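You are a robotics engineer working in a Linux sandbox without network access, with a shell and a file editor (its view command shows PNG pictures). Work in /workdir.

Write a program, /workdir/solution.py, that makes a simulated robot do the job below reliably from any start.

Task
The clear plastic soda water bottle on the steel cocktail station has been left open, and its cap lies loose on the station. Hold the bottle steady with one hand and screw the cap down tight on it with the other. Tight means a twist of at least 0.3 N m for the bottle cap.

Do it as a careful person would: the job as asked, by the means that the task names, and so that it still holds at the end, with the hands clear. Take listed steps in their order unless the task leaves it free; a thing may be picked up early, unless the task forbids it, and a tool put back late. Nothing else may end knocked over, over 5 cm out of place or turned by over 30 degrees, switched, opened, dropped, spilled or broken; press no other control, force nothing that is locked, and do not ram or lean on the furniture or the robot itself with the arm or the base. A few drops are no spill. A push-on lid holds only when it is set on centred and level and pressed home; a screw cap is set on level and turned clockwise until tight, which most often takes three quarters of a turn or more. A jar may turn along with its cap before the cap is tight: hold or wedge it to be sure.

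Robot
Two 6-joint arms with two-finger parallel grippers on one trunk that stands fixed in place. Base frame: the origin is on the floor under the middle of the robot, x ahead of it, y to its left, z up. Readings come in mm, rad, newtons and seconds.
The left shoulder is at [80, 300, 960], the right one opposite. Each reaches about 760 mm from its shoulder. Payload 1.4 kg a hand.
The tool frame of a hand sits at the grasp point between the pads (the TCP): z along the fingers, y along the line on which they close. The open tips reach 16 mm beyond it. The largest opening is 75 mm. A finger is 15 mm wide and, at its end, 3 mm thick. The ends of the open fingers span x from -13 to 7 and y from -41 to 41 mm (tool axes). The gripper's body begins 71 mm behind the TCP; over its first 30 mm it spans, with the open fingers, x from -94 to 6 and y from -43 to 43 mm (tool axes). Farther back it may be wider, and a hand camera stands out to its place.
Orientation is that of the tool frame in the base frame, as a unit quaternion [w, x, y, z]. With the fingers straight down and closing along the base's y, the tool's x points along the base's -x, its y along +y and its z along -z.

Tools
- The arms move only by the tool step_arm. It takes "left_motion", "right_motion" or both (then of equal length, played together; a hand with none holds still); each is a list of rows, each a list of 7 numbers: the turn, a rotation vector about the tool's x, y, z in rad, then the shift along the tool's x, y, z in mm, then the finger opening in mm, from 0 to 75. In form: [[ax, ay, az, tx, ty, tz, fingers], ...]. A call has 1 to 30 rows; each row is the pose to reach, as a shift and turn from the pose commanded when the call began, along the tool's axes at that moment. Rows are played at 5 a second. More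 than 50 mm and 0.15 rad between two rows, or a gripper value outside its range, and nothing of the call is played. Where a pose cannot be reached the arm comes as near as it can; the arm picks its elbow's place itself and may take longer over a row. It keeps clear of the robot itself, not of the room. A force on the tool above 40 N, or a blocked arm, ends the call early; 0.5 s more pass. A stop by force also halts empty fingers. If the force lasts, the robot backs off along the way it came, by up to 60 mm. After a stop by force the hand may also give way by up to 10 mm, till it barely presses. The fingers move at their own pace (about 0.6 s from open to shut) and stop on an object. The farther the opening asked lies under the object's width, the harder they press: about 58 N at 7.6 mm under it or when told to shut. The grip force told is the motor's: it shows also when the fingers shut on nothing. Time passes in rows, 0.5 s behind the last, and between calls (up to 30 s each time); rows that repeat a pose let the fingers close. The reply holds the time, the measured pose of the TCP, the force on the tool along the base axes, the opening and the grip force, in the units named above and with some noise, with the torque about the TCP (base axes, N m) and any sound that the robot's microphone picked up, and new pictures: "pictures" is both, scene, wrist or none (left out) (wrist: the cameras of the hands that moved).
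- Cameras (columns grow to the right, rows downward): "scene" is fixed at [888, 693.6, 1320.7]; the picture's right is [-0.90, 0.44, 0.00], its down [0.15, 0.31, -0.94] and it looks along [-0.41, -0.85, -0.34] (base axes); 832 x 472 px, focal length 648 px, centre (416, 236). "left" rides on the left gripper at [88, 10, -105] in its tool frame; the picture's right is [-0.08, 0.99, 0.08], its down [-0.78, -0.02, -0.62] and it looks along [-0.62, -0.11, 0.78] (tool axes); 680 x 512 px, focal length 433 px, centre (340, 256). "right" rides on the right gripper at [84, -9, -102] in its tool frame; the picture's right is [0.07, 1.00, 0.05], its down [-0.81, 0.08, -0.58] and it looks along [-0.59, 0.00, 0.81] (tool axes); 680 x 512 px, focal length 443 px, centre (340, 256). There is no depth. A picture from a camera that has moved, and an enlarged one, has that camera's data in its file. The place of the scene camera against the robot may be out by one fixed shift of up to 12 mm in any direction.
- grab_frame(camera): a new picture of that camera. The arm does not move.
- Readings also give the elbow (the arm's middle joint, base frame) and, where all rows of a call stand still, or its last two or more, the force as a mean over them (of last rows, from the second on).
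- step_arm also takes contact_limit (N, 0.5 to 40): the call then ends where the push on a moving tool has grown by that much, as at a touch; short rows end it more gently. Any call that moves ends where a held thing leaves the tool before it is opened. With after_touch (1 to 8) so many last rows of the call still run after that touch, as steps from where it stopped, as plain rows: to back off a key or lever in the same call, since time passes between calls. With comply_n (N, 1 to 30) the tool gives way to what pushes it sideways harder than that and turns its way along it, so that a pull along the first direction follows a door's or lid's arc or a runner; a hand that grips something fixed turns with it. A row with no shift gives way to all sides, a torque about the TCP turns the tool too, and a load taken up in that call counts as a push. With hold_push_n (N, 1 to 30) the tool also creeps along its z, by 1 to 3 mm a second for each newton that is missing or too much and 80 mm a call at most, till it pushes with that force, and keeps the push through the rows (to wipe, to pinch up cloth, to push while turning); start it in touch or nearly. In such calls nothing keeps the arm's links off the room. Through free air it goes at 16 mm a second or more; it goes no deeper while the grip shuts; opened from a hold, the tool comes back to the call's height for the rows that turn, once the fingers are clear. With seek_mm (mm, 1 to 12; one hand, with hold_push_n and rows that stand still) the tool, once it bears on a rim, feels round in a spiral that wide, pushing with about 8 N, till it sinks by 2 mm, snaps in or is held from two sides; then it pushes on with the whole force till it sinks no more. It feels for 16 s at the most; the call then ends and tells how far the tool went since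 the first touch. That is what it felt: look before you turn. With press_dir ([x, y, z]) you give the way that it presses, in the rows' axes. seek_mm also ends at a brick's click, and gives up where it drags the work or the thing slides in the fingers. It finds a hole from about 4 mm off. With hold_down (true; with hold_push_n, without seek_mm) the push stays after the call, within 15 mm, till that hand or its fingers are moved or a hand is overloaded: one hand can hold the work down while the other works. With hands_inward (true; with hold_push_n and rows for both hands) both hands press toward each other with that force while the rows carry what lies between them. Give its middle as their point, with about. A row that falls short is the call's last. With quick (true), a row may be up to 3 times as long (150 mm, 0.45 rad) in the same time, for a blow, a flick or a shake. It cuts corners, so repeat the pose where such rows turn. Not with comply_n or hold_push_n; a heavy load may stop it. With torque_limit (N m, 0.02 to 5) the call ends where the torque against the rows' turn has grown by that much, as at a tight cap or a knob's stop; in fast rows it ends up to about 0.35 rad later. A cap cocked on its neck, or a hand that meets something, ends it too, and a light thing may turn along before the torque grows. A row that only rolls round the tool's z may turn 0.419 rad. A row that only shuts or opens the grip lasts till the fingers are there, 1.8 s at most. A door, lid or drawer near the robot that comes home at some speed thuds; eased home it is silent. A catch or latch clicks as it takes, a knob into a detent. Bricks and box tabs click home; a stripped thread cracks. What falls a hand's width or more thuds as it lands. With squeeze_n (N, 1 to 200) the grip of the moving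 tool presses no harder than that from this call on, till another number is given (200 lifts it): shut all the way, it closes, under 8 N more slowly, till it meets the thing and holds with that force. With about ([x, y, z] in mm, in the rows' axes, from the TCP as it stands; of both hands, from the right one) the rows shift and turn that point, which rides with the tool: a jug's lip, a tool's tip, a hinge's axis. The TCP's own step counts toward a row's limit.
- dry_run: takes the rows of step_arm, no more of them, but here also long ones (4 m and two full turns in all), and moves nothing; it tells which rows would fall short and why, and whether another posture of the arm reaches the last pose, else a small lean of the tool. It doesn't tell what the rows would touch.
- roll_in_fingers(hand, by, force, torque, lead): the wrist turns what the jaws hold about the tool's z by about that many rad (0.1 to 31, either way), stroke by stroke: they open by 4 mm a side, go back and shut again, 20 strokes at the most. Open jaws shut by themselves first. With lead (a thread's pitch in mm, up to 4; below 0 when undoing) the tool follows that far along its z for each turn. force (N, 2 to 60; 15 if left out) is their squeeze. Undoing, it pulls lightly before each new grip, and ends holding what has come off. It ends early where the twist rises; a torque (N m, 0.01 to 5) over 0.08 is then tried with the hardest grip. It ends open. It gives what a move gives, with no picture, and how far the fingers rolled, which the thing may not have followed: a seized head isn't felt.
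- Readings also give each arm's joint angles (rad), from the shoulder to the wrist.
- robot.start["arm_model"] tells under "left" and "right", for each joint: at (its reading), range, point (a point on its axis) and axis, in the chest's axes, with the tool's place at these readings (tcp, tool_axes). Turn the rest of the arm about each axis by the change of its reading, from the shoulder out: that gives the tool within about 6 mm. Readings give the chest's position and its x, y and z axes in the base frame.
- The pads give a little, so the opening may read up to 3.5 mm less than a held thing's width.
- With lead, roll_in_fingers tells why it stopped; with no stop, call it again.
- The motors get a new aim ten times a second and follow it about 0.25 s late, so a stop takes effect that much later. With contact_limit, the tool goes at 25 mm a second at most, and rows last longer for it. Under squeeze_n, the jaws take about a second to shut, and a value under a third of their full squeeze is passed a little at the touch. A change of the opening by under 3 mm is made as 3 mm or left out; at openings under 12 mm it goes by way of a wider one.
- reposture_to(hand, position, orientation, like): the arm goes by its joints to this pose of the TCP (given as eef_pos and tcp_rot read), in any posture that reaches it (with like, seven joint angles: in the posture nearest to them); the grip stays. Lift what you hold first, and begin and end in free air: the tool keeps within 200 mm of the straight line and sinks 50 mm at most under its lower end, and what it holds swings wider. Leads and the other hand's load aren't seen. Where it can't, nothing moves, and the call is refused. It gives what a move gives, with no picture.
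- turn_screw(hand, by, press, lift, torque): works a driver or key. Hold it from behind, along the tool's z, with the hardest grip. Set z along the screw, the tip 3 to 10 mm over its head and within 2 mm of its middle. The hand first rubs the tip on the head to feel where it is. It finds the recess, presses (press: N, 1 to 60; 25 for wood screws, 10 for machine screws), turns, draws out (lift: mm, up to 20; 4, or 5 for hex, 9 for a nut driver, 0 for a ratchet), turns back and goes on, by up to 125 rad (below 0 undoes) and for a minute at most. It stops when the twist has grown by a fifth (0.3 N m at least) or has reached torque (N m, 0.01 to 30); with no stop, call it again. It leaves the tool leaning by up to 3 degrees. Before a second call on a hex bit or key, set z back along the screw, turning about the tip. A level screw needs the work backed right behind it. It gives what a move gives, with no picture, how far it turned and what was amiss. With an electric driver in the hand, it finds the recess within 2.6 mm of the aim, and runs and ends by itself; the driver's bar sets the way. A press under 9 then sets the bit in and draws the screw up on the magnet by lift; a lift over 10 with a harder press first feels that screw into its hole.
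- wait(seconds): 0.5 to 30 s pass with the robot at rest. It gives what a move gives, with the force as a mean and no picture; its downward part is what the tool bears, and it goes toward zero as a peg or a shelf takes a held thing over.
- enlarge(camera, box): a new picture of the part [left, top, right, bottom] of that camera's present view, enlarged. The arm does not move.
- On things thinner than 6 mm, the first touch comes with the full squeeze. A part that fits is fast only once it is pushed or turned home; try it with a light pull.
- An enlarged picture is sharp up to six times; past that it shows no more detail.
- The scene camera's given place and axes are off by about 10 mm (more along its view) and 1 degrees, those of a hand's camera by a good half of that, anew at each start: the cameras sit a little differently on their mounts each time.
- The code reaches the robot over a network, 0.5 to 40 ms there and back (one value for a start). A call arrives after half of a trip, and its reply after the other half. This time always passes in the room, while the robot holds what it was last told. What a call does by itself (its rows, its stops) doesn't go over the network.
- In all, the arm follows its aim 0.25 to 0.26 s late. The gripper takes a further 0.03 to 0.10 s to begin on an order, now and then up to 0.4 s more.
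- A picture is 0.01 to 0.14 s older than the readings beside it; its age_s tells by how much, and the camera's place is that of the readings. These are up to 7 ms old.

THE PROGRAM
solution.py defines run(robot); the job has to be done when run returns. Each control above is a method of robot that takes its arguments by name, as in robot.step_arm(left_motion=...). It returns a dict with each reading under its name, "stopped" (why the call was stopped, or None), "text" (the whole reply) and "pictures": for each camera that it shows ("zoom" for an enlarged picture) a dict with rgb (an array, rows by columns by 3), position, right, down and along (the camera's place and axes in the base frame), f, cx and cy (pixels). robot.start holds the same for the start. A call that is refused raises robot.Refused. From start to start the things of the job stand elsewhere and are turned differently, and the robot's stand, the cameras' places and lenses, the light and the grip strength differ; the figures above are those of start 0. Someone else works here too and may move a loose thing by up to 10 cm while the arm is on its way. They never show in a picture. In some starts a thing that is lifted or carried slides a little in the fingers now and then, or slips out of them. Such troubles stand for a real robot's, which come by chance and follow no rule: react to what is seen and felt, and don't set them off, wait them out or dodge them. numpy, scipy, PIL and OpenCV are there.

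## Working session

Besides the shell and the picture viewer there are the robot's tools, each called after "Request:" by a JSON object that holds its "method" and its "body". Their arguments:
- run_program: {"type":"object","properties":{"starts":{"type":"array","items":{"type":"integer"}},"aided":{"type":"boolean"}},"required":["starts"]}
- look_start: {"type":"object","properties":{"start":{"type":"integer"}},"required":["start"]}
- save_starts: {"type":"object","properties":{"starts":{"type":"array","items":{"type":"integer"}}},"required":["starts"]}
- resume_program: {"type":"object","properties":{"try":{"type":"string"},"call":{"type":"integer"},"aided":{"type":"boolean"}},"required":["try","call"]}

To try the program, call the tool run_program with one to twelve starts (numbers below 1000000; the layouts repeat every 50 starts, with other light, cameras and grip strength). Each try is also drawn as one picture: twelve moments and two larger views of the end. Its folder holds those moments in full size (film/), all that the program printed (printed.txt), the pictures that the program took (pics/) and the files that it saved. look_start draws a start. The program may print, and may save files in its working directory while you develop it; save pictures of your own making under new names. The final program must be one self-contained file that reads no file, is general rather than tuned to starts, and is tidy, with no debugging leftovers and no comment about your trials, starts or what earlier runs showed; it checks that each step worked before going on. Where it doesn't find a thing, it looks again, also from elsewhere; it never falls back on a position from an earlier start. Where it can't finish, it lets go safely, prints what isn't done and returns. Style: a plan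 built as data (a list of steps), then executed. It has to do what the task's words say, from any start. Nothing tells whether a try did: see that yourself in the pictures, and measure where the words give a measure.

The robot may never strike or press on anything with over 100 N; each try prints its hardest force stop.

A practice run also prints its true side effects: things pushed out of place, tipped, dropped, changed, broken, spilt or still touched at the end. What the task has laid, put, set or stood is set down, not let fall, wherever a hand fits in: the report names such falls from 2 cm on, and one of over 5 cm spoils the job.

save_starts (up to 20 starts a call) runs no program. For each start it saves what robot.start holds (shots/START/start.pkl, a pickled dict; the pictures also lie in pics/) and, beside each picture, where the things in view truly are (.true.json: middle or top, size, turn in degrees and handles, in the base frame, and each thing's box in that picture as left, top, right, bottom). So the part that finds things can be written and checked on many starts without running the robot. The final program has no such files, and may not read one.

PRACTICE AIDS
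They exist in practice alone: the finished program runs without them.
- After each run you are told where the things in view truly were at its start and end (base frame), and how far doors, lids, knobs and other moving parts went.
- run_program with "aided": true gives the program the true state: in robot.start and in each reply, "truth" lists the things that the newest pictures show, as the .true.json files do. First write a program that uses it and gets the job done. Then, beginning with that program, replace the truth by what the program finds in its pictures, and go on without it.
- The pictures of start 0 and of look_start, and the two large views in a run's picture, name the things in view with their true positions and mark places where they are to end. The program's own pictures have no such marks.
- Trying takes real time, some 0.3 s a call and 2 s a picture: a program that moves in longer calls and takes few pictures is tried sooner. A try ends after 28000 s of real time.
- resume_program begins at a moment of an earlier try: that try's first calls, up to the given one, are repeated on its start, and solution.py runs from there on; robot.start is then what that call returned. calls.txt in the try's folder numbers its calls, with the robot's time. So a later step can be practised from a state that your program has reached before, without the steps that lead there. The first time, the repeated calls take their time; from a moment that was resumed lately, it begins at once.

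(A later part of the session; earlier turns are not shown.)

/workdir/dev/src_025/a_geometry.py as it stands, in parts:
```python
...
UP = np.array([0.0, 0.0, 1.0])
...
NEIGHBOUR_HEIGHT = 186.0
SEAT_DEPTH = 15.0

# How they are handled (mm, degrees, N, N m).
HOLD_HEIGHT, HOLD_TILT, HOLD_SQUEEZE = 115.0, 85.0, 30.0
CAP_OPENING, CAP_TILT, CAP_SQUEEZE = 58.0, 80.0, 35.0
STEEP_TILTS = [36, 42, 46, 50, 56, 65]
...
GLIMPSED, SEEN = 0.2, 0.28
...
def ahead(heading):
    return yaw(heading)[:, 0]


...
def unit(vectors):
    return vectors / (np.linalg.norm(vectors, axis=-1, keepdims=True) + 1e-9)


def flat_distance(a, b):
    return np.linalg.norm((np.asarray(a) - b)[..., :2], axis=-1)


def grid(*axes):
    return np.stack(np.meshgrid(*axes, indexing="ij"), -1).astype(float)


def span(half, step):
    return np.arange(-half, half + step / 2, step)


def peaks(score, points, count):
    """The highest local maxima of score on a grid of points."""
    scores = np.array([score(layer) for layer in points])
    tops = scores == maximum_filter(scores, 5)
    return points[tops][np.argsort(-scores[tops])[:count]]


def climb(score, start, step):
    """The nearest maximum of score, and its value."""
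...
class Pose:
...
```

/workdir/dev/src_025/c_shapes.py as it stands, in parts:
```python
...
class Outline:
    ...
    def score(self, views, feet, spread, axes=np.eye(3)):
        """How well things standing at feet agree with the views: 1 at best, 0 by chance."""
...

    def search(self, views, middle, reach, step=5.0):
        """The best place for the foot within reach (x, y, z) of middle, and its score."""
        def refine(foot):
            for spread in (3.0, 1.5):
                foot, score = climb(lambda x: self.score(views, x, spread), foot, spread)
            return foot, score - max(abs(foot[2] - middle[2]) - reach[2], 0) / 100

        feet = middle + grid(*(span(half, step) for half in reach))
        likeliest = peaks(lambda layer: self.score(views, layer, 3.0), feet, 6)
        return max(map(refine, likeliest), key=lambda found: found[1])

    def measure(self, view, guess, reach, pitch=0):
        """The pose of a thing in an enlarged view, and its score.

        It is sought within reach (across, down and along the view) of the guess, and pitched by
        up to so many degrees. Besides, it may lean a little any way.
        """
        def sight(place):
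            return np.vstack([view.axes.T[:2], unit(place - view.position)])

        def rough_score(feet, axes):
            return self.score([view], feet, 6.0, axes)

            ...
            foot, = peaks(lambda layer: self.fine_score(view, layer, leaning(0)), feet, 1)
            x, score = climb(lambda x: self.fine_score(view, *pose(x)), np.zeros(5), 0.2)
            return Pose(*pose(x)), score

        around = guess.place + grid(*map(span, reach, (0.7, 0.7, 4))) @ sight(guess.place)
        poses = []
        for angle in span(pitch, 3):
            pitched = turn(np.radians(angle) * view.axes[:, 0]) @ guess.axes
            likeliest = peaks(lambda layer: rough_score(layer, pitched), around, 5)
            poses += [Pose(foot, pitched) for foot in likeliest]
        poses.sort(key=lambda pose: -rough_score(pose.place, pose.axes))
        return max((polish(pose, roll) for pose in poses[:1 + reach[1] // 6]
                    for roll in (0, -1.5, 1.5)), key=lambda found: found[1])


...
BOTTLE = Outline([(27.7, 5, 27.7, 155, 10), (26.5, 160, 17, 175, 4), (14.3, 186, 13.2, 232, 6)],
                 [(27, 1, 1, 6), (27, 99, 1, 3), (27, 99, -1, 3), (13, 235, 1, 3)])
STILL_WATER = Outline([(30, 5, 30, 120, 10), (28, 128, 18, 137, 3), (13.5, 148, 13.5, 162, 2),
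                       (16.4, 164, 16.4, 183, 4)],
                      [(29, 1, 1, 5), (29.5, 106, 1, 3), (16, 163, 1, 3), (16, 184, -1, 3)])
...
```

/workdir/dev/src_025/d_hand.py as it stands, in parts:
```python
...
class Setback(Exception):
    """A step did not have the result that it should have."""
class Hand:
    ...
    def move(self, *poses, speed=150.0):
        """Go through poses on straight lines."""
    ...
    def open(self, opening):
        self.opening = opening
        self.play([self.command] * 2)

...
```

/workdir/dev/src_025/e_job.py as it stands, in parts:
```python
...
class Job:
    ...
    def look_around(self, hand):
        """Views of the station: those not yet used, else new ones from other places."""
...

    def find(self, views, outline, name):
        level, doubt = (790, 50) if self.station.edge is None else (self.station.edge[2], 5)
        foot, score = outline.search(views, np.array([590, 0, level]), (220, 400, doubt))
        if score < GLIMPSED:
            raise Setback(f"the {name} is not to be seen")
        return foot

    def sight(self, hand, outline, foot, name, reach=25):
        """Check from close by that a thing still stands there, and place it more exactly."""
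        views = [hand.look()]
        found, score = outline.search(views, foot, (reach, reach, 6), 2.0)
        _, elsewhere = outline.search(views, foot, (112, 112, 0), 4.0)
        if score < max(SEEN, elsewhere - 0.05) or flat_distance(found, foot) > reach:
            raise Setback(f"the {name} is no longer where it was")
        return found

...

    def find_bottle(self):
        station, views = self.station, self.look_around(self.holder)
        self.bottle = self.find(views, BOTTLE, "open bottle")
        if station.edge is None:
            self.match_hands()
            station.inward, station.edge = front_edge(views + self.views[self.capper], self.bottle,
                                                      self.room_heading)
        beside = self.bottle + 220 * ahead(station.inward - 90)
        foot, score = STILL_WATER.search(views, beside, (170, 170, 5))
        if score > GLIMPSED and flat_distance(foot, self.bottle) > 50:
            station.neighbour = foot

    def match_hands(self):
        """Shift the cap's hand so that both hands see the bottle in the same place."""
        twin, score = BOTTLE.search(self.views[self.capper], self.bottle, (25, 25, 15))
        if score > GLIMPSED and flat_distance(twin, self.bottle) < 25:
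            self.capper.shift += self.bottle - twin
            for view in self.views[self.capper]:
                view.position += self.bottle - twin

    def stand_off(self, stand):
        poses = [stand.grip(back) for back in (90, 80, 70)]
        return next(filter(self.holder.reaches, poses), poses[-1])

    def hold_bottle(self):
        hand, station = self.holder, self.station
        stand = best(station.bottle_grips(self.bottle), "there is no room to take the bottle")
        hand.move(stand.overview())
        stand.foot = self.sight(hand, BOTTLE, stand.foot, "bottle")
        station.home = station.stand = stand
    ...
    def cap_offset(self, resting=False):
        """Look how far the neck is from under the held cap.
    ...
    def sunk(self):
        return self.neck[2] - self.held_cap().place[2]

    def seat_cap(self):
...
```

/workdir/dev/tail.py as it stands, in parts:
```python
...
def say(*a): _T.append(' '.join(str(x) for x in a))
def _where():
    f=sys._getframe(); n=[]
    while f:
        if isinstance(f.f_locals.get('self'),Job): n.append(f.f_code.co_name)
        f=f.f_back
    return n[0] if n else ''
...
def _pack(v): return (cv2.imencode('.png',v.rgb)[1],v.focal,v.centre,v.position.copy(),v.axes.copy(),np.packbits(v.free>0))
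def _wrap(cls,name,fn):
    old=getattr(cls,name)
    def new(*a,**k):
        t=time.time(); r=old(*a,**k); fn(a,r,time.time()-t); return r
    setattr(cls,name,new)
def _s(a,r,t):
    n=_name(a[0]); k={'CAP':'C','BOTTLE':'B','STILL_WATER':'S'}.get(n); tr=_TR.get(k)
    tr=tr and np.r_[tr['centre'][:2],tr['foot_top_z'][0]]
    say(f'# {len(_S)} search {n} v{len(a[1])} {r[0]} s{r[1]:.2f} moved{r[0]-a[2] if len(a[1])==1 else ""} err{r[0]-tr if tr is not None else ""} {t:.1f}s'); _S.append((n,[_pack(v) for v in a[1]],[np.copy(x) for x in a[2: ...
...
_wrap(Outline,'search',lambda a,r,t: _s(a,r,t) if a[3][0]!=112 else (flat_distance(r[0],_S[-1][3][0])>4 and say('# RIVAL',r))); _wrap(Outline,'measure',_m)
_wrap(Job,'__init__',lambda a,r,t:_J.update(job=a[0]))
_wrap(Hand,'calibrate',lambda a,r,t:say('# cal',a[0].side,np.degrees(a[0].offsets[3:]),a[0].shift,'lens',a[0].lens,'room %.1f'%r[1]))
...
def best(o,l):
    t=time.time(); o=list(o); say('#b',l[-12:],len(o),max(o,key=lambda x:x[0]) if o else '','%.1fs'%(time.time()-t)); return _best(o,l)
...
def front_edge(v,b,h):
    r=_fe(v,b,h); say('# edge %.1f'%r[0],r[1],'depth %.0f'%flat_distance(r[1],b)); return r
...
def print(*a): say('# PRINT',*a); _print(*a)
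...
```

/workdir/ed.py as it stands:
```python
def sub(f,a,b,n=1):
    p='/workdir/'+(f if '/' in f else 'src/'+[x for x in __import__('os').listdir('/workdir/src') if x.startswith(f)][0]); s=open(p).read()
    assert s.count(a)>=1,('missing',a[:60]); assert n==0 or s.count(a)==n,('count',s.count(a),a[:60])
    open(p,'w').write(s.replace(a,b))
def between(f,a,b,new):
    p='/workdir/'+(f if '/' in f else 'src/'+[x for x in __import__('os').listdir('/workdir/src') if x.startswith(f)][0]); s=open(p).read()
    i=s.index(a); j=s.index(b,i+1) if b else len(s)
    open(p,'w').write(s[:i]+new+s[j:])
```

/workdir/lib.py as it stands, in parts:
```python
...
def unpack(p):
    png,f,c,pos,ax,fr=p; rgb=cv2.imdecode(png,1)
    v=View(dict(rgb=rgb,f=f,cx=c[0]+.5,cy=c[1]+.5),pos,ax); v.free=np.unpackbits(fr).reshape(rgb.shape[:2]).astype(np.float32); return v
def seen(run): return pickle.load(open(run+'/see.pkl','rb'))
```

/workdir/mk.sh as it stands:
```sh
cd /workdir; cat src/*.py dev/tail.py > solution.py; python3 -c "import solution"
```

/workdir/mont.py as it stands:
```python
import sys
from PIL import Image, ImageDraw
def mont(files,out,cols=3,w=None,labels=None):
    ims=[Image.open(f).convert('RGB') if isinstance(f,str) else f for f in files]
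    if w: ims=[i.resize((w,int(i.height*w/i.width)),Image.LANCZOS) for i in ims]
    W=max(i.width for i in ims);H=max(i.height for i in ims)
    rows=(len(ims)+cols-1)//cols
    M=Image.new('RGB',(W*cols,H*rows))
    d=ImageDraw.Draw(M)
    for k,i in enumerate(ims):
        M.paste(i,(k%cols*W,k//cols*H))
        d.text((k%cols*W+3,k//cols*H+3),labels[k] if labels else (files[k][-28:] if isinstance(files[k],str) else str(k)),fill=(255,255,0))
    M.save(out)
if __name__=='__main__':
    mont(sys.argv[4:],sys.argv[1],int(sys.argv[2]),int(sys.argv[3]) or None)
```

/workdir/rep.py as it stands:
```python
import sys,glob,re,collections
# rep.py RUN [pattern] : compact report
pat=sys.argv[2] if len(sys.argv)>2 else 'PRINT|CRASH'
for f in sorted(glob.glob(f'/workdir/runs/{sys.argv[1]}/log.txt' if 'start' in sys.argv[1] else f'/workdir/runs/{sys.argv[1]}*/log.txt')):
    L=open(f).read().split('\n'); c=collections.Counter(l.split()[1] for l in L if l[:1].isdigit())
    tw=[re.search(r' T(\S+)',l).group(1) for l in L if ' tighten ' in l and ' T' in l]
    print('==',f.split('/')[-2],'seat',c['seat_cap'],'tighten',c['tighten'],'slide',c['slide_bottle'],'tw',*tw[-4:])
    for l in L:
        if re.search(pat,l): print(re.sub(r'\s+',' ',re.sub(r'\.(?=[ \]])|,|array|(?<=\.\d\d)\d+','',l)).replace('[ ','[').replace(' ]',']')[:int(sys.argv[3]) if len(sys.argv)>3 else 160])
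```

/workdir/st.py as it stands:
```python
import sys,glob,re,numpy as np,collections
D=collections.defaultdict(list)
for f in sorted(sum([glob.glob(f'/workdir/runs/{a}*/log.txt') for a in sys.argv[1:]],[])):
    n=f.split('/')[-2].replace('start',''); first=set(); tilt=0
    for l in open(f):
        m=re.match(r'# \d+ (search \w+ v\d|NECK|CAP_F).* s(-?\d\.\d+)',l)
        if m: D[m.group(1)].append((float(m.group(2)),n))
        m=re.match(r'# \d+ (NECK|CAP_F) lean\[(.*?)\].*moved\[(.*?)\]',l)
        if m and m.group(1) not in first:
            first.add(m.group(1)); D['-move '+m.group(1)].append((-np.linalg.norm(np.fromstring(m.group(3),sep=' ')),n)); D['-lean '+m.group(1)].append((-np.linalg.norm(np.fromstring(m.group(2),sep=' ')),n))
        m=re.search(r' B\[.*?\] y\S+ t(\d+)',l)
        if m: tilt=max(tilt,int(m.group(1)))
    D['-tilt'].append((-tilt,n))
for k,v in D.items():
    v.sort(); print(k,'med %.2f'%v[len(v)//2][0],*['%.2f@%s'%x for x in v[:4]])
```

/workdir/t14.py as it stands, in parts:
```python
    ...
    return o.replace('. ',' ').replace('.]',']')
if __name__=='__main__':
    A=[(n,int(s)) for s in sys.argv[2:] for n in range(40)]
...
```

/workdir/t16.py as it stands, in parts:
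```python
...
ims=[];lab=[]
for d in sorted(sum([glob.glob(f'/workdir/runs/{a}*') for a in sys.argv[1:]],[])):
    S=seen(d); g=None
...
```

View /workdir/runs/026_start314/film.png

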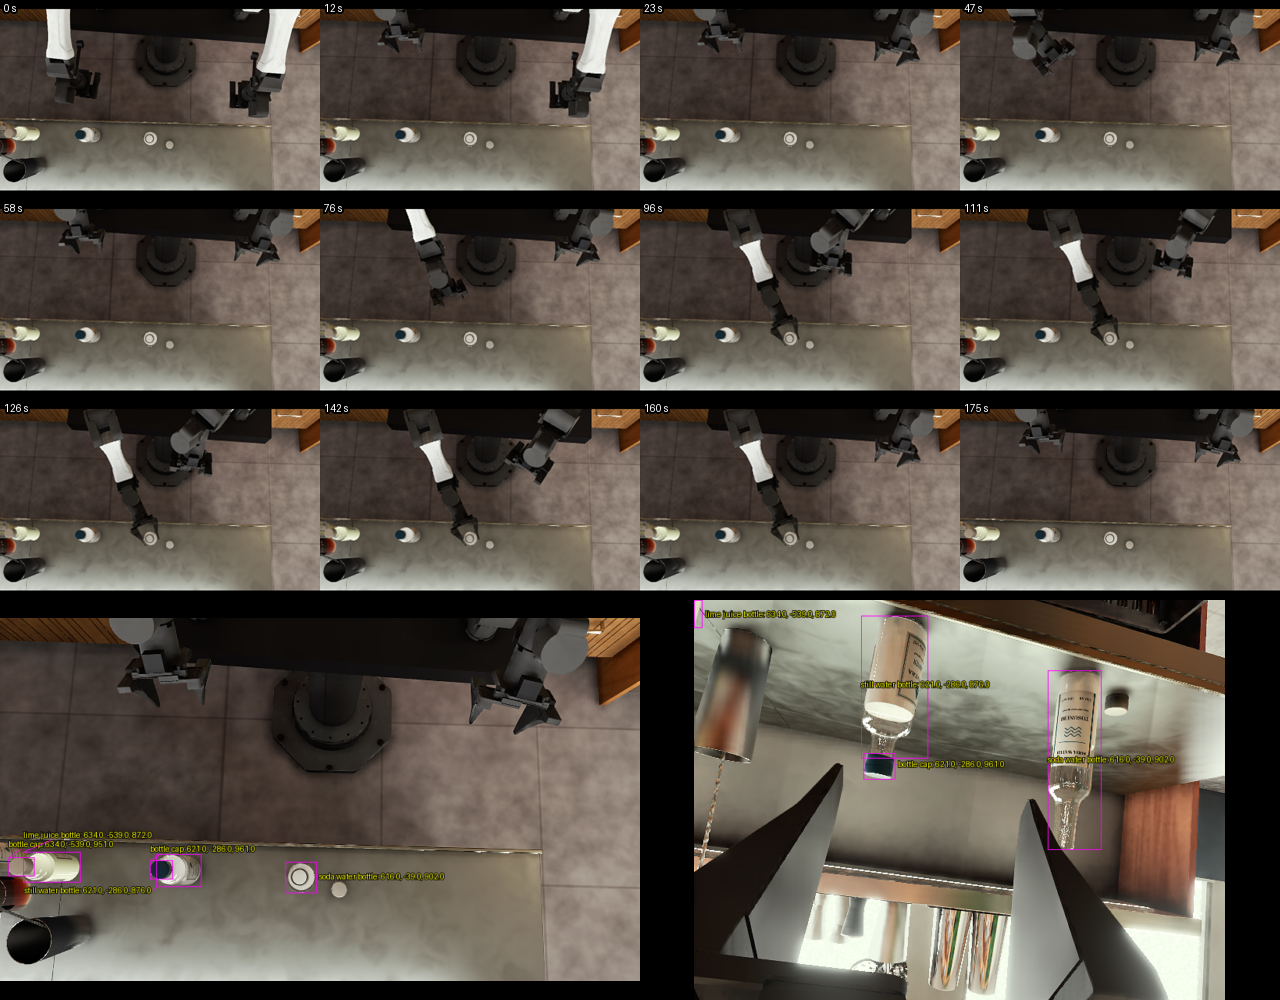

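```bash
cd /workdir && cat > t18.py <<'E'
from lib import *
from multiprocessing import Pool
# survey margins: candidates by the holder's views, checked with the capper's
def f(d):
    S=seen(d); R=[unpack(p) for p in S[0][1]]; L=[unpack(p) for p in S[1][1]]
    middle,reach=np.array([590,0,790]),np.array((220,400,50))
    feet=middle+grid(*(span(h,5) for h in reach)); C=[]
    for foot in peaks(lambda l:BOTTLE.score(R,l,3.0),feet,8):
        for sp in (3.0,1.5): foot,s=climb(lambda x:BOTTLE.score(R,x,sp)-np.maximum(abs(x-middle)-reach,0).sum()/100,foot,sp)
        if all(flat_distance(foot,c[0])>30 for c in C): C.append((foot,s,BOTTLE.search(L,foot,(25,25,15))[1]))
    C.sort(key=lambda c:-c[1]-c[2])
    return d[-12:]+' '+' '.join('%s %.2f/%.2f'%(c[0].round().astype(int),c[1],c[2]) for c in [C[0]]+sorted(C[1:],key=lambda c:-c[1])[:1])
if __name__=='__main__':
    D=sorted(sum([glob.glob(f'/workdir/runs/{a}*') for a in sys.argv[1:]],[]))
    for o in Pool(2).imap(f,D): print(o)
E
timeout 570 python3 t18.py 026 024 023
```

```text
023_start205 [ 570 -106  783] 0.49/0.50 [752 388 837] 0.27/0.02
023_start207 [651 -59 786] 0.40/0.35 [ 687 -232  749] 0.32/0.18
023_start210 [633 -59 774] 0.35/0.40 [ 673 -208  740] 0.23/0.21
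023_start212 [ 632 -138  779] 0.41/0.41 [ 671 -115  761] 0.20/0.33
023_start213 [622 -51 777] 0.37/0.45 [806 318 840] 0.22/0.01
023_start215 [ 621 -107  781] 0.50/0.46 [ 551 -344  747] 0.20/0.19
023_start219 [652  17 778] 0.44/0.41 [ 654 -169  753] 0.22/0.22
023_start220 [611 -63 779] 0.38/0.36 [810 373 836] 0.23/0.06
023_start222 [617 -75 783] 0.42/0.44 [ 634 -242  748] 0.22/0.15
023_start224 [554 -80 785] 0.44/0.36 [ 603 -260  751] 0.22/0.16
023_start225 [625  23 773] 0.55/0.47 [ 645 -190  740] 0.28/0.28
023_start226 [542 -42 775] 0.49/0.48 [810 383 835] 0.25/0.07
024_start213 [621 -50 777] 0.38/0.46 [801 316 840] 0.21/0.02
024_start219 [654  18 777] 0.41/0.45 [ 654 -169  740] 0.20/0.23
024_start220 [612 -62 779] 0.36/0.45 [810 371 840] 0.24/0.04
024_start300 [683 -68 783] 0.45/0.44 [ 651 -222  781] 0.28/0.24
024_start301 [620  14 791] 0.45/0.44 [ 638 -233  775] 0.22/0.24
024_start302 [ 610 -146  784] 0.39/0.43 [675 111 840] 0.19/-0.00
024_start303 [536 -49 788] 0.43/0.43 [ 517 -284  754] 0.26/0.23
024_start304 [ 611 -129  780] 0.38/0.46 [747 133 836] 0.18/0.02
024_start306 [601 -40 772] 0.55/0.46 [ 568 -300  751] 0.20/0.06
024_start308 [511 -90 788] 0.46/0.38 [ 511 -228  755] 0.22/0.14
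024_start309 [ 591 -163  779] 0.35/0.41 [810 382 832] 0.23/0.13
024_start311 [ 580 -114  776] 0.46/0.40 [ 611 -189  742] 0.30/0.19
026_start314 [608 -32 786] 0.33/0.41 [810 389 840] 0.21/0.04
026_start316 [ 634 -105  781] 0.48/0.38 [ 602 -206  746] 0.28/0.16
026_start317 [490 -68 786] 0.48/0.44 [ 448 -247  750] 0.23/0.18
026_start318 [ 669 -114  783] 0.33/0.29 [697 -95 766] 0.20/0.26
026_start321 [632 -95 783] 0.39/0.46 [774 203 839] 0.19/0.03
026_start323 [ 629 -204  791] 0.41/0.38 [810 363 837] 0.21/0.01
026_start327 [ 591 -139  774] 0.53/0.40 [ 611 -273  742] 0.29/0.21
026_start328 [628 -93 786] 0.40/0.39 [ 618 -182  753] 0.25/0.21
026_start329 [ 592 -210  780] 0.32/0.41 [370 -73 750] 0.19/0.17
026_start330 [ 639 -183  776] 0.38/0.40 [ 593 -264  741] 0.20/0.23
026_start331 [644 -34 772] 0.35/0.40 [ 633 -148  740] 0.22/0.20
026_start332 [681 -47 781] 0.36/0.40 [ 653 -246  777] 0.23/0.22
```

```bash
cd /workdir && cat > /tmp/e5.py <<'E'
from ed import *
between('c_',"    def search(self, views","    def measure(self, view",'''    def likeliest(self, views, middle, reach, step=5.0):
        """The best places for the foot within reach (x, y, z) of middle, with their scores."""
        def within(foot, spread):
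            beyond = np.maximum(np.abs(foot - middle) - reach, 0).sum()
            return self.score(views, foot, spread) - beyond / 100

        feet = middle + grid(*(span(half, step) for half in reach))
        for foot in peaks(lambda layer: self.score(views, layer, 3.0), feet, 6):
            for spread in (3.0, 1.5):
                foot, score = climb(lambda place: within(place, spread), foot, spread)
            yield foot, score

    def search(self, views, middle, reach, step=5.0):
        return max(self.likeliest(views, middle, reach, step), key=lambda found: found[1])

''')
sub('c_',"""            likeliest = peaks(lambda layer: rough_score(layer, pitched), around, 5)
            poses += [Pose(foot, pitched) for foot in likeliest]
""","""            places = peaks(lambda layer: rough_score(layer, pitched), around, 5)
            poses += [Pose(place, pitched) for place in places]
""")
sub('a_',"""SEAT_DEPTH = 15.0
""","""SEAT_DEPTH = 15.0

# The middle and the half sizes of the space in front of the robot where they are sought (mm).
WORK_MIDDLE, WORK_REACH = np.array([590, 0, 790]), np.array([220, 400, 50])
""")
between('e_',"    def find(self, views","    def sight(self",'''    def find(self, views, outline, name):
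        """Where a thing stands on the station's top."""
        middle = np.r_[WORK_MIDDLE[:2], self.station.edge[2]]
        foot, score = outline.search(views, middle, np.r_[WORK_REACH[:2], 5])
        if score < GLIMPSED:
            raise Setback(f"the {name} is not to be seen")
        return foot

''')
between('e_',"    def find_bottle(self)","    def stand_off(self",'''    def find_bottle(self):
        station, views = self.station, self.look_around(self.holder)
        if station.home is None:
            self.survey(views)
        else:
            self.bottle = self.find(views, BOTTLE, "open bottle")
        beside = self.bottle + 220 * ahead(station.inward - 90)
        foot, score = STILL_WATER.search(views, beside, (170, 170, 5))
        if score > GLIMPSED and flat_distance(foot, self.bottle) > 50:
            station.neighbour = foot

    def survey(self, views):
        """Find the bottle that both hands see, and by it the station's top and edge.

        The cap's hand is then shifted so that both hands see the bottle in the same place.
        """
        station, pairs = self.station, []
        others = self.views[self.capper] = self.look_around(self.capper)
        for foot, score in BOTTLE.likeliest(views, WORK_MIDDLE, WORK_REACH):
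            twin, twin_score = BOTTLE.search(others, foot, (25, 25, 15))
            if min(score, twin_score) > GLIMPSED:
                pairs.append((score + twin_score, (foot, foot - twin)))
        self.bottle, shift = best(pairs, "the open bottle is not to be seen")
        self.capper.shift += shift
        for view in others:
            view.position += shift
        station.inward, station.edge = front_edge(views + others, self.bottle, self.room_heading)

''')
sub('dev/tail.py',"_wrap(Job,'__init__'","""_wrap(Job,'survey',lambda a,r,t:(say('# survey',a[0].bottle,a[0].capper.shift),_S.append(('SURVEY',[_pack(v) for v in a[1]],None,(a[0].bottle.copy(),0),None))))
_wrap(Job,'__init__'""")
sub('dev/tail.py',"def _s(a,r,t):\n","def _s(a,r,t):\n    if _where()=='survey': return say('# twin',a[2],r[0]-a[2],'%.2f'%r[1])\n")
E
PYTHONPATH=/workdir python3 /tmp/e5.py && sh mk.sh; python3 rep.py 026 XXX; python3 st.py 026; python3 rep.py 026_start329 'NECK|CAP_F|seat_cap|PRINT|out of reach' 130 | cut -c1-130
```

```text
== 026_start314 seat 0 tighten 0 slide 0 tw
== 026_start316 seat 6 tighten 43 slide 15 tw 0.53/-0.45 0.62/-0.45 0.78/-0.58 0.05/-0.04
== 026_start317 seat 2 tighten 39 slide 14 tw 0.56/-0.44 0.59/-0.44 0.64/-0.47 0.11/-0.03
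== 026_start318 seat 2 tighten 39 slide 14 tw 0.1/-0.06 0.56/-0.46 0.63/-0.49 0.01/0.03
== 026_start321 seat 3 tighten 42 slide 13 tw 0.55/-0.5 0.56/-0.49 0.8/-0.6 0.12/-0.2
== 026_start323 seat 2 tighten 40 slide 16 tw 0.17/-0.03 0.56/-0.43 0.99/-0.8 0.03/-0.05
== 026_start327 seat 2 tighten 42 slide 15 tw 0.58/-0.48 0.59/-0.44 0.69/-0.56 0.16/-0.19
== 026_start328 seat 3 tighten 47 slide 14 tw 0.49/-0.38 0.57/-0.38 0.84/-0.69 0.17/-0.18
== 026_start329 seat 16 tighten 39 slide 16 tw 0.53/-0.42 0.2/-0.04 0.58/-0.52 0.04/-0.08
== 026_start330 seat 5 tighten 43 slide 16 tw 0.46/-0.37 0.6/-0.49 0.59/-0.51 0.02/0.0
== 026_start331 seat 2 tighten 44 slide 16 tw 0.55/-0.52 0.55/-0.46 0.65/-0.61 0.11/-0.18
== 026_start332 seat 2 tighten 39 slide 13 tw 0.17/-0.01 0.54/-0.4 0.63/-0.48 0.24/-0.19
search BOTTLE v4 med 0.39 0.00@026_314 0.17@026_314 0.21@026_314 0.29@026_318
search STILL_WATER v4 med 0.39 0.19@026_314 0.23@026_314 0.29@026_318 0.30@026_329
search BOTTLE v1 med 0.53 0.34@026_314 0.36@026_318 0.40@026_314 0.40@026_321
search CAP v4 med 0.40 0.15@026_314 0.16@026_314 0.19@026_314 0.21@026_314
-tilt med 0.00 0.00@026_314 0.00@026_316 0.00@026_317 0.00@026_318
search CAP v1 med 0.76 0.69@026_327 0.69@026_330 0.70@026_317 0.71@026_317
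CAP_F med 0.60 0.53@026_317 0.53@026_328 0.54@026_317 0.56@026_331
-move CAP_F med -1.90 -6.91@026_327 -3.77@026_323 -3.36@026_331 -2.11@026_332
-lean CAP_F med -1.33 -4.92@026_327 -2.33@026_321 -1.53@026_332 -1.52@026_331
NECK med 0.62 0.39@026_316 0.50@026_316 0.55@026_327 0.55@026_329
-move NECK med -9.35 -18.99@026_318 -17.06@026_323 -13.40@026_330 -13.19@026_321
-lean NECK med -1.17 -1.40@026_318 -1.39@026_329 -1.30@026_328 -1.26@026_323
== 026_start329 seat 16 tighten 39 slide 16 tw 0.53/-0.42 0.2/-0.04 0.58/-0.52 0.04/-0.08
#b out of reach 24 ((-94.48) (Stand(foot=([615.5 -104.6 781.4]) heading=(57.54)) [(-13.57) (-21.07) (-28.57) (-36.07) (-43.57) (-5
# 10 CAP_F lean[-0.3 -0.2] s0.57 moved[-0.5 0.2 1.5]
# 11 NECK lean[-0.5 1.3] s0.60 moved[9.2 4.2 3.4] rel[8.8 4.3 -19.3]
# 12 CAP_F lean[0 -0.1] s0.58 moved[-0.1 -0.3 0.1]
# 13 NECK lean[-1.2 1.5] s0.65 moved[-0.2 1.1 -0.3] rel[0.1 1.2 -13.9]
# 14 NECK lean[-0.7 1.4] s0.66 moved[0.6 1.4 -0.4] rel[0.5 0.8 -7.4]
76 seat_cap l t134 p[627 -100 1029] e[2.5 -0.6 11.1] r[-1 -1.4 0.2] o34.0 rel[2 -2.1 0.1] T-0.02/-0.07 
# 15 NECK lean[-1.2 1.4] s0.61 moved[0.3 -0.4 -0.7] rel[-1.7 1.6 -0.8]
78 seat_cap l t136 p[627 -99 1029] e[2.6 -1.2 11.8] r[-1 -1.4 0.2] o34.0 rel[1.7 -1.5 0.5] T0.01/0.06 
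# 16 NECK lean[1 -0.7] s0.58 moved[0.2 -0.3 -0.5] rel[-1.6 1.2 -1]
80 seat_cap l t137 p[627 -99 1029] e[2.5 -1.7 12.1] r[-1 -1.4 0.2] o34.0 rel[1.6 -1.2 0.5] T-0.01/0.0 
# 17 NECK lean[1 -0.4] s0.58 moved[0.2 0 -0.3] rel[-1.3 1.2 -0.9]
82 seat_cap l t138 p[627 -99 1029] e[2.3 -1.9 12.4] r[-1 -1.4 0.2] o34.0 rel[1.2 -0.9 0.5] T0.0/-0.05 
# 18 NECK lean[1.1 -0.6] s0.57 moved[0.2 -0 -0.2] rel[-1 0.9 -0.8]
84 seat_cap l t139 p[627 -99 1029] e[2.1 -2.1 12.6] r[-1 -1.4 0.2] o34.0 rel[1 -0.8 0.4] T0.05/-0.01 
# 19 NECK lean[1.2 -0.6] s0.60 moved[0.2 0 -0.2] rel[-0.9 0.8 -0.6]
86 seat_cap l t141 p[627 -99 1029] e[1.9 -2.4 12.9] r[-1 -1.4 0.2] o34.0 rel[0.9 -0.8 0.4] T0.02/-0.04 
# 20 NECK lean[1.2 -0.6] s0.57 moved[0.1 -0 -0.2] rel[-0.8 0.8 -0.6]
88 seat_cap l t142 p[627 -99 1029] e[1.8 -2.8 13.2] r[-1 -1.4 0.2] o34.0 rel[0.8 -0.8 0.4] T0.05/-0.03 
# 21 NECK lean[1.3 -0.6] s0.55 moved[0.1 -0 -0.1] rel[-0.7 0.8 -0.5]
90 seat_cap l t143 p[627 -99 1029] e[1.7 -3.1 13.5] r[-1 -1.4 0.2] o34.0 rel[0.7 -0.8 0.4] T0.09/-0.02 
# 22 NECK lean[1.3 -0.7] s0.55 moved[0.1 -0.1 -0.1] rel[-0.7 0.7 -0.5]
92 seat_cap l t144 p[627 -97 1026] e[1.2 -1.8 10.7] r[-0.9 -1.2 0.1] o34.0 rel[0.3 0.9 -2.7] T0.01/-0.03 
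# PRINT Could not set the cap on the neck: the cap stays on the rim of the neck.
#b out of reach 24 ((-94.48) (Stand(foot=([615.5 -104.6 781.4]) heading=(57.54)) [(-13.57) (-21.07) (-28.57) (-36.07) (-43.57) (-5
# 23 CAP_F lean[0.4 -0.4] s0.59 moved[-0.3 0.1 0.1]
# 24 NECK lean[-0.4 0.9] s0.60 moved[6.9 5 3.4] rel[7.1 5.6 -20]
# 25 CAP_F lean[0.2 0.6] s0.59 moved[0.1 0.3 -0.3]
# 26 NECK lean[-2.6 1.9] s0.63 moved[1.2 3 -1.4] rel[0.8 3 -14.8]
# 27 NECK lean[-0.7 1.4] s0.64 moved[-0 0.5 0.5] rel[0.8 1.5 -5.1]
# 28 NECK lean[-2.8 2.1] s0.70 moved[-0.4 0.1 0.9] rel[-0.5 -1.5 -2.1]
# 29 NECK lean[-1.3 1.9] s0.68 moved[-1.3 -2.6 0.7] rel[0.8 -2.4 -2.8]
# 30 NECK lean[-1.6 1.8] s0.69 moved[-0.4 -0.5 0.5] rel[0.9 -2 -2.3]
# 31 NECK lean[-1.3 1.9] s0.66 moved[-0.2 -0 0.4] rel[0.9 -1.3 -2.6]
112 seat_cap l t181 p[621 -101 1029] e[2 -2.4 11.8] r[-1.2 -1.4 0.1] o34.0 rel[0 -1.8 0.8] T-0.04/-0.04 
# 32 NECK lean[-1.1 1.3] s0.63 moved[0.3 0 -0.5] rel[0.3 1.9 -1.3]
114 seat_cap l t183 p[623 -99 1029] e[2.3 -1.2 12.3] r[-1.2 -1.4 0.3] o34.0 rel[1.9 0.1 1] T0.06/-0.04 
# 33 NECK lean[-0.4 1.6] s0.61 moved[1.4 2.6 -0.9] rel[-0.5 2.4 -1.9]
116 seat_cap l t184 p[624 -99 1029] e[1.2 -1.9 12.6] r[-1.2 -1.4 0.1] o34.0 rel[1.5 -2.2 1] T0.02/0.04 
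# 34 NECK lean[-1.3 1.5] s0.59 moved[0.3 -0 -0.6] rel[-1.2 2.2 -1.5]
118 seat_cap l t185 p[625 -99 1029] e[0.9 -2.8 12.8] r[-1.2 -1.3 0] o34.0 rel[1.9 -2.2 0.9] T0.04/-0.09 
# 35 NECK lean[-1.4 1.4] s0.60 moved[0.4 -0.1 -0.7] rel[-1.5 2.1 -1.6]
120 seat_cap l t187 p[625 -99 1029] e[0.2 -3.5 13.1] r[-1.3 -1.4 -0] o34.0 rel[1.7 -2 0.9] T0.02/-0.03 
# 36 NECK lean[-1.5 1.3] s0.59 moved[0.3 -0 -0.5] rel[-1.5 2 -1.4]
122 seat_cap l t188 p[627 -96 1021] e[0.9 -2 5.6] r[-0.6 -0.6 -0.1] o34.0 rel[2.7 0.5 -6.9] T0.04/-0.01 
123 seat_cap l t190 p[626 -98 1013] e[0.2 -3.4 12.6] r[-1 -1.1 -0.5] o34.0 rel[2.2 -1 -14.9] T0.03/-0.03 
# PRINT The cap is screwed on tight.
```

```bash
cd /workdir && cat > /tmp/e6.py <<'E'
from ed import *
between('e_',"    def seat_cap(self)","        hand.move(hand.goal + -SEAT_DEPTH",'''    def seat_cap(self):
        """Lower the cap; where it lands on the rim, ease it toward the middle until it drops."""
        hand, nudges = self.capper, 0
        hand.move(hand.goal + -17 * UP, speed=8)
        while self.sunk() < 4:
            if nudges == 12:
                raise Setback("the cap stays on the rim of the neck")
            offset, nudges = self.cap_offset(resting=True), nudges + 1
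            hand.move(hand.goal + (0.5 * (offset + unit(offset)) - 0.3 * UP))
''')
E
PYTHONPATH=/workdir python3 /tmp/e6.py && sh mk.sh
```

```text
(no output)
```

Request:
{"method": "run_program", "body": {"starts": [314,333,334,335,336,337,338,339,355,357,360,361]}}

```text
start 314: the program ran to its end; ended at 246 s after 152 calls; force stops 0; side effects: none; picture: runs/027_start314/film.png
truly, at the start (base frame, mm): soda water bottle middle [617.0, -40.0, 902.0], turned -55.0 degrees; still water bottle middle [621.0, -286.0, 876.0], turned -157.0 degrees; bottle cap middle [621.0, -286.0, 961.0], turned -157.0 degrees; lime juice bottle middle [634.0, -539.0, 872.0], turned -96.0 degrees; bottle cap middle [634.0, -539.0, 951.0], turned -96.0 degrees; bottle cap middle [636.0, 38.0, 795.0], turned 81.0 degrees; bar spoon middle [731.0, -485.0, 960.0], turned -124.0 degrees; sugar syrup bottle middle [623.0, -642.0, 905.0], turned -145.0 degrees; rinse tin middle [761.0, -499.0, 872.0], turned 145.0 degrees; whisky bottle middle [694.0, -634.0, 914.0], turned 95.0 degrees
truly, at the end (base frame, mm): soda water bottle middle [616.0, -37.0, 902.0], turned -53.0 degrees; bottle cap middle [621.0, -286.0, 961.0], turned -157.0 degrees; still water bottle middle [621.0, -286.0, 876.0], turned -157.0 degrees; bottle cap middle [616.0, -37.0, 1012.0], turned 112.0 degrees; bottle cap middle [634.0, -539.0, 951.0], turned -96.0 degrees; lime juice bottle middle [634.0, -539.0, 872.0], turned -96.0 degrees
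The cap is screwed on tight.

start 333: the program ran to its end; ended at 257 s after 165 calls; force stops 0; side effects: none; picture: runs/027_start333/film.png
truly, at the start (base frame, mm): soda water bottle middle [630.0, -132.0, 891.0], turned -125.0 degrees; still water bottle middle [629.0, -278.0, 865.0], turned -153.0 degrees; bottle cap middle [629.0, -278.0, 950.0], turned -153.0 degrees; lime juice bottle middle [605.0, -515.0, 860.0], turned -145.0 degrees; bottle cap middle [605.0, -515.0, 940.0], turned -145.0 degrees; bottle cap middle [656.0, 50.0, 784.0], turned 96.0 degrees; sugar syrup bottle middle [611.0, -621.0, 894.0], turned -116.0 degrees; bottle cap middle [611.0, -621.0, 1007.0], turned -116.0 degrees; rinse tin middle [776.0, -446.0, 861.0], turned 58.0 degrees; whisky bottle middle [678.0, -612.0, 903.0], turned 84.0 degrees
truly, at the end (base frame, mm): soda water bottle middle [626.0, -125.0, 891.0], turned -123.0 degrees; bottle cap middle [629.0, -278.0, 950.0], turned -153.0 degrees; bottle cap middle [626.0, -125.0, 1001.0], turned 159.0 degrees; still water bottle middle [629.0, -278.0, 865.0], turned -153.0 degrees; bottle cap middle [605.0, -515.0, 940.0], turned -145.0 degrees; lime juice bottle middle [605.0, -515.0, 860.0], turned -145.0 degrees
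The cap is screwed on tight.

start 334: the program ran to its end; ended at 278 s after 175 calls; force stops 0; side effects: none; picture: runs/027_start334/film.png
truly, at the start (base frame, mm): soda water bottle middle [637.0, -13.0, 888.0], turned -86.0 degrees; still water bottle middle [635.0, -268.0, 863.0], turned -107.0 degrees; bottle cap middle [635.0, -268.0, 947.0], turned -107.0 degrees; lime juice bottle middle [607.0, -513.0, 858.0], turned -58.0 degrees; sugar syrup bottle middle [594.0, -610.0, 891.0], turned -122.0 degrees; bottle cap middle [594.0, -610.0, 1004.0], turned -122.0 degrees; bottle cap middle [684.0, 43.0, 782.0], turned 116.0 degrees; rinse tin middle [767.0, -473.0, 858.0], turned 55.0 degrees; bar spoon middle [781.0, -444.0, 946.0], turned 146.0 degrees; whisky bottle middle [668.0, -613.0, 901.0], turned 151.0 degrees; speed pourer middle [668.0, -613.0, 1058.0], turned 151.0 degrees
truly, at the end (base frame, mm): soda water bottle middle [632.0, -8.0, 888.0], turned -86.0 degrees; bottle cap middle [635.0, -268.0, 947.0], turned -107.0 degrees; still water bottle middle [635.0, -268.0, 863.0], turned -107.0 degrees; bottle cap middle [607.0, -513.0, 938.0], turned -58.0 degrees; bottle cap middle [632.0, -8.0, 999.0], turned 179.0 degrees; lime juice bottle middle [607.0, -513.0, 858.0], turned -58.0 degrees; bottle cap middle [594.0, -610.0, 1004.0], turned -122.0 degrees
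The cap is screwed on tight.

start 335: the program ran to its end; ended at 266 s after 170 calls; force stops 0; side effects: none; picture: runs/027_start335/film.png
truly, at the start (base frame, mm): soda water bottle middle [641.0, -49.0, 895.0], turned -28.0 degrees; still water bottle middle [620.0, -306.0, 870.0], turned -119.0 degrees; bottle cap middle [620.0, -306.0, 954.0], turned -119.0 degrees; lime juice bottle middle [596.0, -545.0, 865.0], turned -138.0 degrees; bottle cap middle [596.0, -545.0, 944.0], turned -138.0 degrees; bottle cap middle [634.0, 36.0, 789.0], turned 32.0 degrees; sugar syrup bottle middle [598.0, -648.0, 898.0], turned -134.0 degrees; whisky bottle middle [669.0, -635.0, 908.0], turned 130.0 degrees
truly, at the end (base frame, mm): soda water bottle middle [644.0, -49.0, 895.0], turned -43.0 degrees; bottle cap middle [620.0, -306.0, 954.0], turned -119.0 degrees; still water bottle middle [620.0, -306.0, 870.0], turned -119.0 degrees; bottle cap middle [644.0, -49.0, 1005.0], turned 93.0 degrees; bottle cap middle [596.0, -545.0, 944.0], turned -138.0 degrees; lime juice bottle middle [596.0, -545.0, 865.0], turned -138.0 degrees
The cap is screwed on tight.

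start 336: the program ran to its end; ended at 237 s after 146 calls; force stops 0; side effects: none; picture: runs/027_start336/film.png
truly, at the start (base frame, mm): soda water bottle middle [593.0, -18.0, 904.0], turned -174.0 degrees; still water bottle middle [570.0, -268.0, 878.0], turned -124.0 degrees; bottle cap middle [570.0, -268.0, 963.0], turned -124.0 degrees; lime juice bottle middle [562.0, -507.0, 873.0], turned -98.0 degrees; bottle cap middle [640.0, 43.0, 797.0], turned 35.0 degrees; rinse tin middle [740.0, -500.0, 874.0], turned 76.0 degrees
truly, at the end (base frame, mm): soda water bottle middle [592.0, -14.0, 904.0], turned -170.0 degrees; bottle cap middle [570.0, -268.0, 963.0], turned -124.0 degrees; still water bottle middle [570.0, -268.0, 878.0], turned -124.0 degrees; bottle cap middle [592.0, -14.0, 1014.0], turned 94.0 degrees; lime juice bottle middle [562.0, -507.0, 873.0], turned -98.0 degrees
The cap is screwed on tight.

start 337: the program ran to its end; ended at 255 s after 161 calls; force stops 0; side effects: none; picture: runs/027_start337/film.png
truly, at the start (base frame, mm): soda water bottle middle [641.0, -76.0, 903.0], turned -77.0 degrees; bottle cap middle [553.0, 61.0, 797.0], turned 153.0 degrees
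truly, at the end (base frame, mm): soda water bottle middle [637.0, -71.0, 903.0], turned -76.0 degrees; bottle cap middle [637.0, -71.0, 1013.0], turned -175.0 degrees
The cap is screwed on tight.

start 338: the program ran to its end; ended at 256 s after 163 calls; force stops 0; side effects: none; picture: runs/027_start338/film.png
truly, at the start (base frame, mm): soda water bottle middle [599.0, -165.0, 906.0], turned 67.0 degrees; still water bottle middle [592.0, -271.0, 881.0], turned -114.0 degrees; bottle cap middle [592.0, -271.0, 965.0], turned -114.0 degrees; lime juice bottle middle [590.0, -507.0, 876.0], turned -64.0 degrees; bottle cap middle [590.0, -507.0, 955.0], turned -64.0 degrees; sugar syrup bottle middle [592.0, -609.0, 909.0], turned -81.0 degrees; bottle cap middle [639.0, 37.0, 800.0], turned 116.0 degrees; bottle cap middle [592.0, -609.0, 1022.0], turned -81.0 degrees; whisky bottle middle [655.0, -623.0, 919.0], turned 59.0 degrees; bar spoon middle [783.0, -463.0, 964.0], turned 175.0 degrees; rinse tin middle [785.0, -496.0, 876.0], turned 84.0 degrees; speed pourer middle [655.0, -623.0, 1076.0], turned 59.0 degrees
truly, at the end (base frame, mm): soda water bottle middle [597.0, -163.0, 906.0], turned 69.0 degrees; bottle cap middle [592.0, -271.0, 965.0], turned -114.0 degrees; bottle cap middle [597.0, -163.0, 1017.0], turned 159.0 degrees; still water bottle middle [592.0, -271.0, 881.0], turned -114.0 degrees; bottle cap middle [590.0, -507.0, 955.0], turned -64.0 degrees; lime juice bottle middle [590.0, -507.0, 876.0], turned -64.0 degrees; bottle cap middle [592.0, -609.0, 1022.0], turned -81.0 degrees
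The cap is screwed on tight.

start 339: the program ran to its end; ended at 288 s after 196 calls; force stops 0; side effects: none; picture: runs/027_start339/film.png
truly, at the start (base frame, mm): soda water bottle middle [669.0, -38.0, 894.0], turned 59.0 degrees; still water bottle middle [670.0, -276.0, 869.0], turned -69.0 degrees; bottle cap middle [670.0, -276.0, 953.0], turned -69.0 degrees; lime juice bottle middle [659.0, -497.0, 864.0], turned -65.0 degrees; bottle cap middle [659.0, -497.0, 943.0], turned -65.0 degrees; bottle cap middle [666.0, 51.0, 788.0], turned 95.0 degrees; sugar syrup bottle middle [678.0, -613.0, 897.0], turned -147.0 degrees; bar spoon middle [811.0, -418.0, 952.0], turned -140.0 degrees
truly, at the end (base frame, mm): soda water bottle middle [660.0, -34.0, 894.0], turned 49.0 degrees; bottle cap middle [670.0, -276.0, 953.0], turned -69.0 degrees; still water bottle middle [670.0, -276.0, 869.0], turned -69.0 degrees; bottle cap middle [660.0, -34.0, 1004.0], turned 129.0 degrees; bottle cap middle [659.0, -497.0, 943.0], turned -65.0 degrees; lime juice bottle middle [659.0, -497.0, 864.0], turned -65.0 degrees
The cap is screwed on tight.

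start 355: the program ran to its end; ended at 262 s after 173 calls; force stops 0; side effects: none; picture: runs/027_start355/film.png
truly, at the start (base frame, mm): soda water bottle middle [575.0, -107.0, 898.0], turned 96.0 degrees; still water bottle middle [572.0, -265.0, 873.0], turned -109.0 degrees; bottle cap middle [572.0, -265.0, 957.0], turned -109.0 degrees; bottle cap middle [579.0, 57.0, 792.0], turned 140.0 degrees
truly, at the end (base frame, mm): soda water bottle middle [573.0, -103.0, 898.0], turned 94.0 degrees; bottle cap middle [572.0, -265.0, 957.0], turned -109.0 degrees; bottle cap middle [573.0, -103.0, 1009.0], turned -163.0 degrees; still water bottle middle [572.0, -265.0, 873.0], turned -109.0 degrees; lime juice bottle middle [577.0, -493.0, 868.0], turned -92.0 degrees
The cap is screwed on tight.

start 357: the program ran to its end; ended at 236 s after 150 calls; force stops 0; side effects: none; picture: runs/027_start357/film.png
truly, at the start (base frame, mm): soda water bottle middle [648.0, -62.0, 903.0], turned -120.0 degrees; still water bottle middle [678.0, -237.0, 877.0], turned -108.0 degrees; bottle cap middle [678.0, -237.0, 962.0], turned -108.0 degrees; bottle cap middle [654.0, 104.0, 796.0], turned 118.0 degrees; lime juice bottle middle [689.0, -467.0, 872.0], turned -100.0 degrees; bottle cap middle [689.0, -467.0, 952.0], turned -100.0 degrees; sugar syrup bottle middle [700.0, -550.0, 906.0], turned -107.0 degrees; bottle cap middle [700.0, -550.0, 1019.0], turned -107.0 degrees
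truly, at the end (base frame, mm): soda water bottle middle [643.0, -59.0, 903.0], turned -120.0 degrees; bottle cap middle [678.0, -237.0, 962.0], turned -108.0 degrees; bottle cap middle [643.0, -59.0, 1013.0], turned 164.0 degrees; still water bottle middle [678.0, -237.0, 877.0], turned -108.0 degrees; bottle cap middle [689.0, -467.0, 952.0], turned -100.0 degrees
The cap is screwed on tight.

start 360: the program ran to its end; ended at 239 s after 149 calls; force stops 0; side effects: none; picture: runs/027_start360/film.png
truly, at the start (base frame, mm): soda water bottle middle [635.0, -60.0, 894.0], turned -31.0 degrees; still water bottle middle [678.0, -210.0, 868.0], turned -46.0 degrees; bottle cap middle [678.0, -210.0, 953.0], turned -46.0 degrees; bottle cap middle [672.0, 124.0, 787.0], turned 71.0 degrees
truly, at the end (base frame, mm): soda water bottle middle [628.0, -58.0, 894.0], turned -45.0 degrees; bottle cap middle [678.0, -210.0, 953.0], turned -46.0 degrees; bottle cap middle [628.0, -58.0, 1004.0], turned 92.0 degrees; still water bottle middle [678.0, -210.0, 868.0], turned -46.0 degrees; bottle cap middle [690.0, -460.0, 943.0], turned -59.0 degrees
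The cap is screwed on tight.

start 361: the program ran to its end; ended at 264 s after 172 calls; force stops 0; side effects: none; picture: runs/027_start361/film.png
truly, at the start (base frame, mm): soda water bottle middle [579.0, -118.0, 896.0], turned 89.0 degrees; still water bottle middle [609.0, -195.0, 870.0], turned -55.0 degrees; bottle cap middle [609.0, -195.0, 955.0], turned -55.0 degrees; lime juice bottle middle [616.0, -446.0, 865.0], turned -143.0 degrees; bottle cap middle [623.0, 134.0, 789.0], turned 77.0 degrees; rinse tin middle [735.0, -410.0, 866.0], turned 91.0 degrees
truly, at the end (base frame, mm): soda water bottle middle [579.0, -120.0, 896.0], turned 82.0 degrees; bottle cap middle [579.0, -120.0, 1006.0], turned 117.0 degrees; bottle cap middle [609.0, -195.0, 955.0], turned -55.0 degrees; still water bottle middle [609.0, -195.0, 870.0], turned -55.0 degrees; bottle cap middle [616.0, -446.0, 945.0], turned -143.0 degrees; lime juice bottle middle [616.0, -446.0, 865.0], turned -143.0 degrees; bar spoon middle [729.0, -377.0, 954.0], turned -178.0 degrees
The cap is screwed on tight.
```

```bash
cd /workdir && cp -r src dev/src_027; python3 rep.py 027 XXX; python3 st.py 027; python3 - <<'E'
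import re,glob
for d in ['025_start301','025_start303','024_start306','024_start311']:
    last=None;o=[]
    for l in open(f'runs/{d}/log.txt'):
        m=re.match(r'(\d+) (\w+) .* B\[.*?\] y(\S+)',l)
        if m:
            y=int(m.group(3))
            if last is None or abs(y-last)>=2: o.append(f'{m.group(1)}{m.group(2)[:5]}:{y}'); last=y
    print(d,*o)
E
```

```text
== 027_start314 seat 2 tighten 41 slide 22 tw 0.57/-0.5 0.52/-0.51 0.66/-0.54 0.06/-0.06
== 027_start333 seat 2 tighten 43 slide 15 tw 0.56/-0.46 0.58/-0.51 0.79/-0.65 0.11/-0.11
== 027_start334 seat 2 tighten 41 slide 22 tw 0.54/-0.45 0.56/-0.53 0.66/-0.62 0.07/-0.16
== 027_start335 seat 2 tighten 42 slide 22 tw 0.47/-0.41 0.46/-0.37 0.65/-0.46 0.0/-0.07
== 027_start336 seat 2 tighten 37 slide 22 tw 0.24/-0.28 0.32/-0.3 0.58/-0.52 0.11/-0.1
== 027_start337 seat 4 tighten 40 slide 14 tw 0.17/-0.04 0.58/-0.48 0.86/-0.61 0.13/-0.12
== 027_start338 seat 2 tighten 39 slide 14 tw 0.14/-0.24 0.55/-0.46 0.63/-0.5 0.24/-0.23
== 027_start339 seat 4 tighten 43 slide 25 tw 0.6/-0.43 0.58/-0.47 0.69/-0.47 0.12/-0.15
== 027_start355 seat 2 tighten 43 slide 14 tw 0.55/-0.46 0.58/-0.47 0.7/-0.63 0.11/-0.11
== 027_start357 seat 2 tighten 40 slide 16 tw 0.17/-0.2 0.53/-0.44 0.77/-0.65 -0.01/-0.04
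== 027_start360 seat 2 tighten 45 slide 14 tw 0.45/-0.41 0.53/-0.47 0.62/-0.49 0.03/-0.05
== 027_start361 seat 5 tighten 42 slide 13 tw 0.54/-0.52 0.53/-0.5 0.75/-0.6 0.07/-0.16
search STILL_WATER v4 med 0.44 0.31@027_314 0.32@027_360 0.34@027_338 0.39@027_335
search BOTTLE v1 med 0.57 0.38@027_336 0.41@027_335 0.41@027_339 0.44@027_360
search CAP v4 med 0.43 0.36@027_334 0.37@027_314 0.39@027_333 0.41@027_355
search CAP v1 med 0.76 0.66@027_355 0.68@027_336 0.68@027_336 0.68@027_360
CAP_F med 0.60 0.50@027_355 0.52@027_338 0.54@027_357 0.54@027_360
-move CAP_F med -2.99 -7.01@027_339 -5.95@027_337 -3.61@027_338 -3.57@027_333
-lean CAP_F med -1.17 -3.19@027_339 -2.15@027_337 -1.63@027_314 -1.57@027_361
NECK med 0.61 0.45@027_337 0.45@027_337 0.52@027_361 0.54@027_336
-move NECK med -11.06 -16.96@027_361 -13.53@027_334 -13.51@027_335 -13.30@027_357
-lean NECK med -1.00 -1.84@027_355 -1.61@027_335 -1.30@027_338 -1.22@027_333
-tilt med 0.00 0.00@027_314 0.00@027_333 0.00@027_334 0.00@027_335
025_start301 1calib:27 66slide:30 67slide:33 68slide:37 149tight:35 156tight:27 157tight:24 165slide:20 166slide:17 167slide:15 168slide:13
025_start303 1calib:-23 32slide:-21 91slide:-16 92slide:-12 161tight:-17 162tight:-19 168tight:-21 173slide:-24 174slide:-27 175slide:-30 177slide:-32
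024_start306 1calib:-93 34slide:-91 53slide:-89 54slide:-86 55slide:-81 71seat_:-74 138slide:-77 139slide:-80 140slide:-82 141slide:-84
024_start311 1calib:89 53slide:93 54slide:96 55slide:98 56slide:100 168slide:95 169slide:91 170slide:89 172slide:87
```

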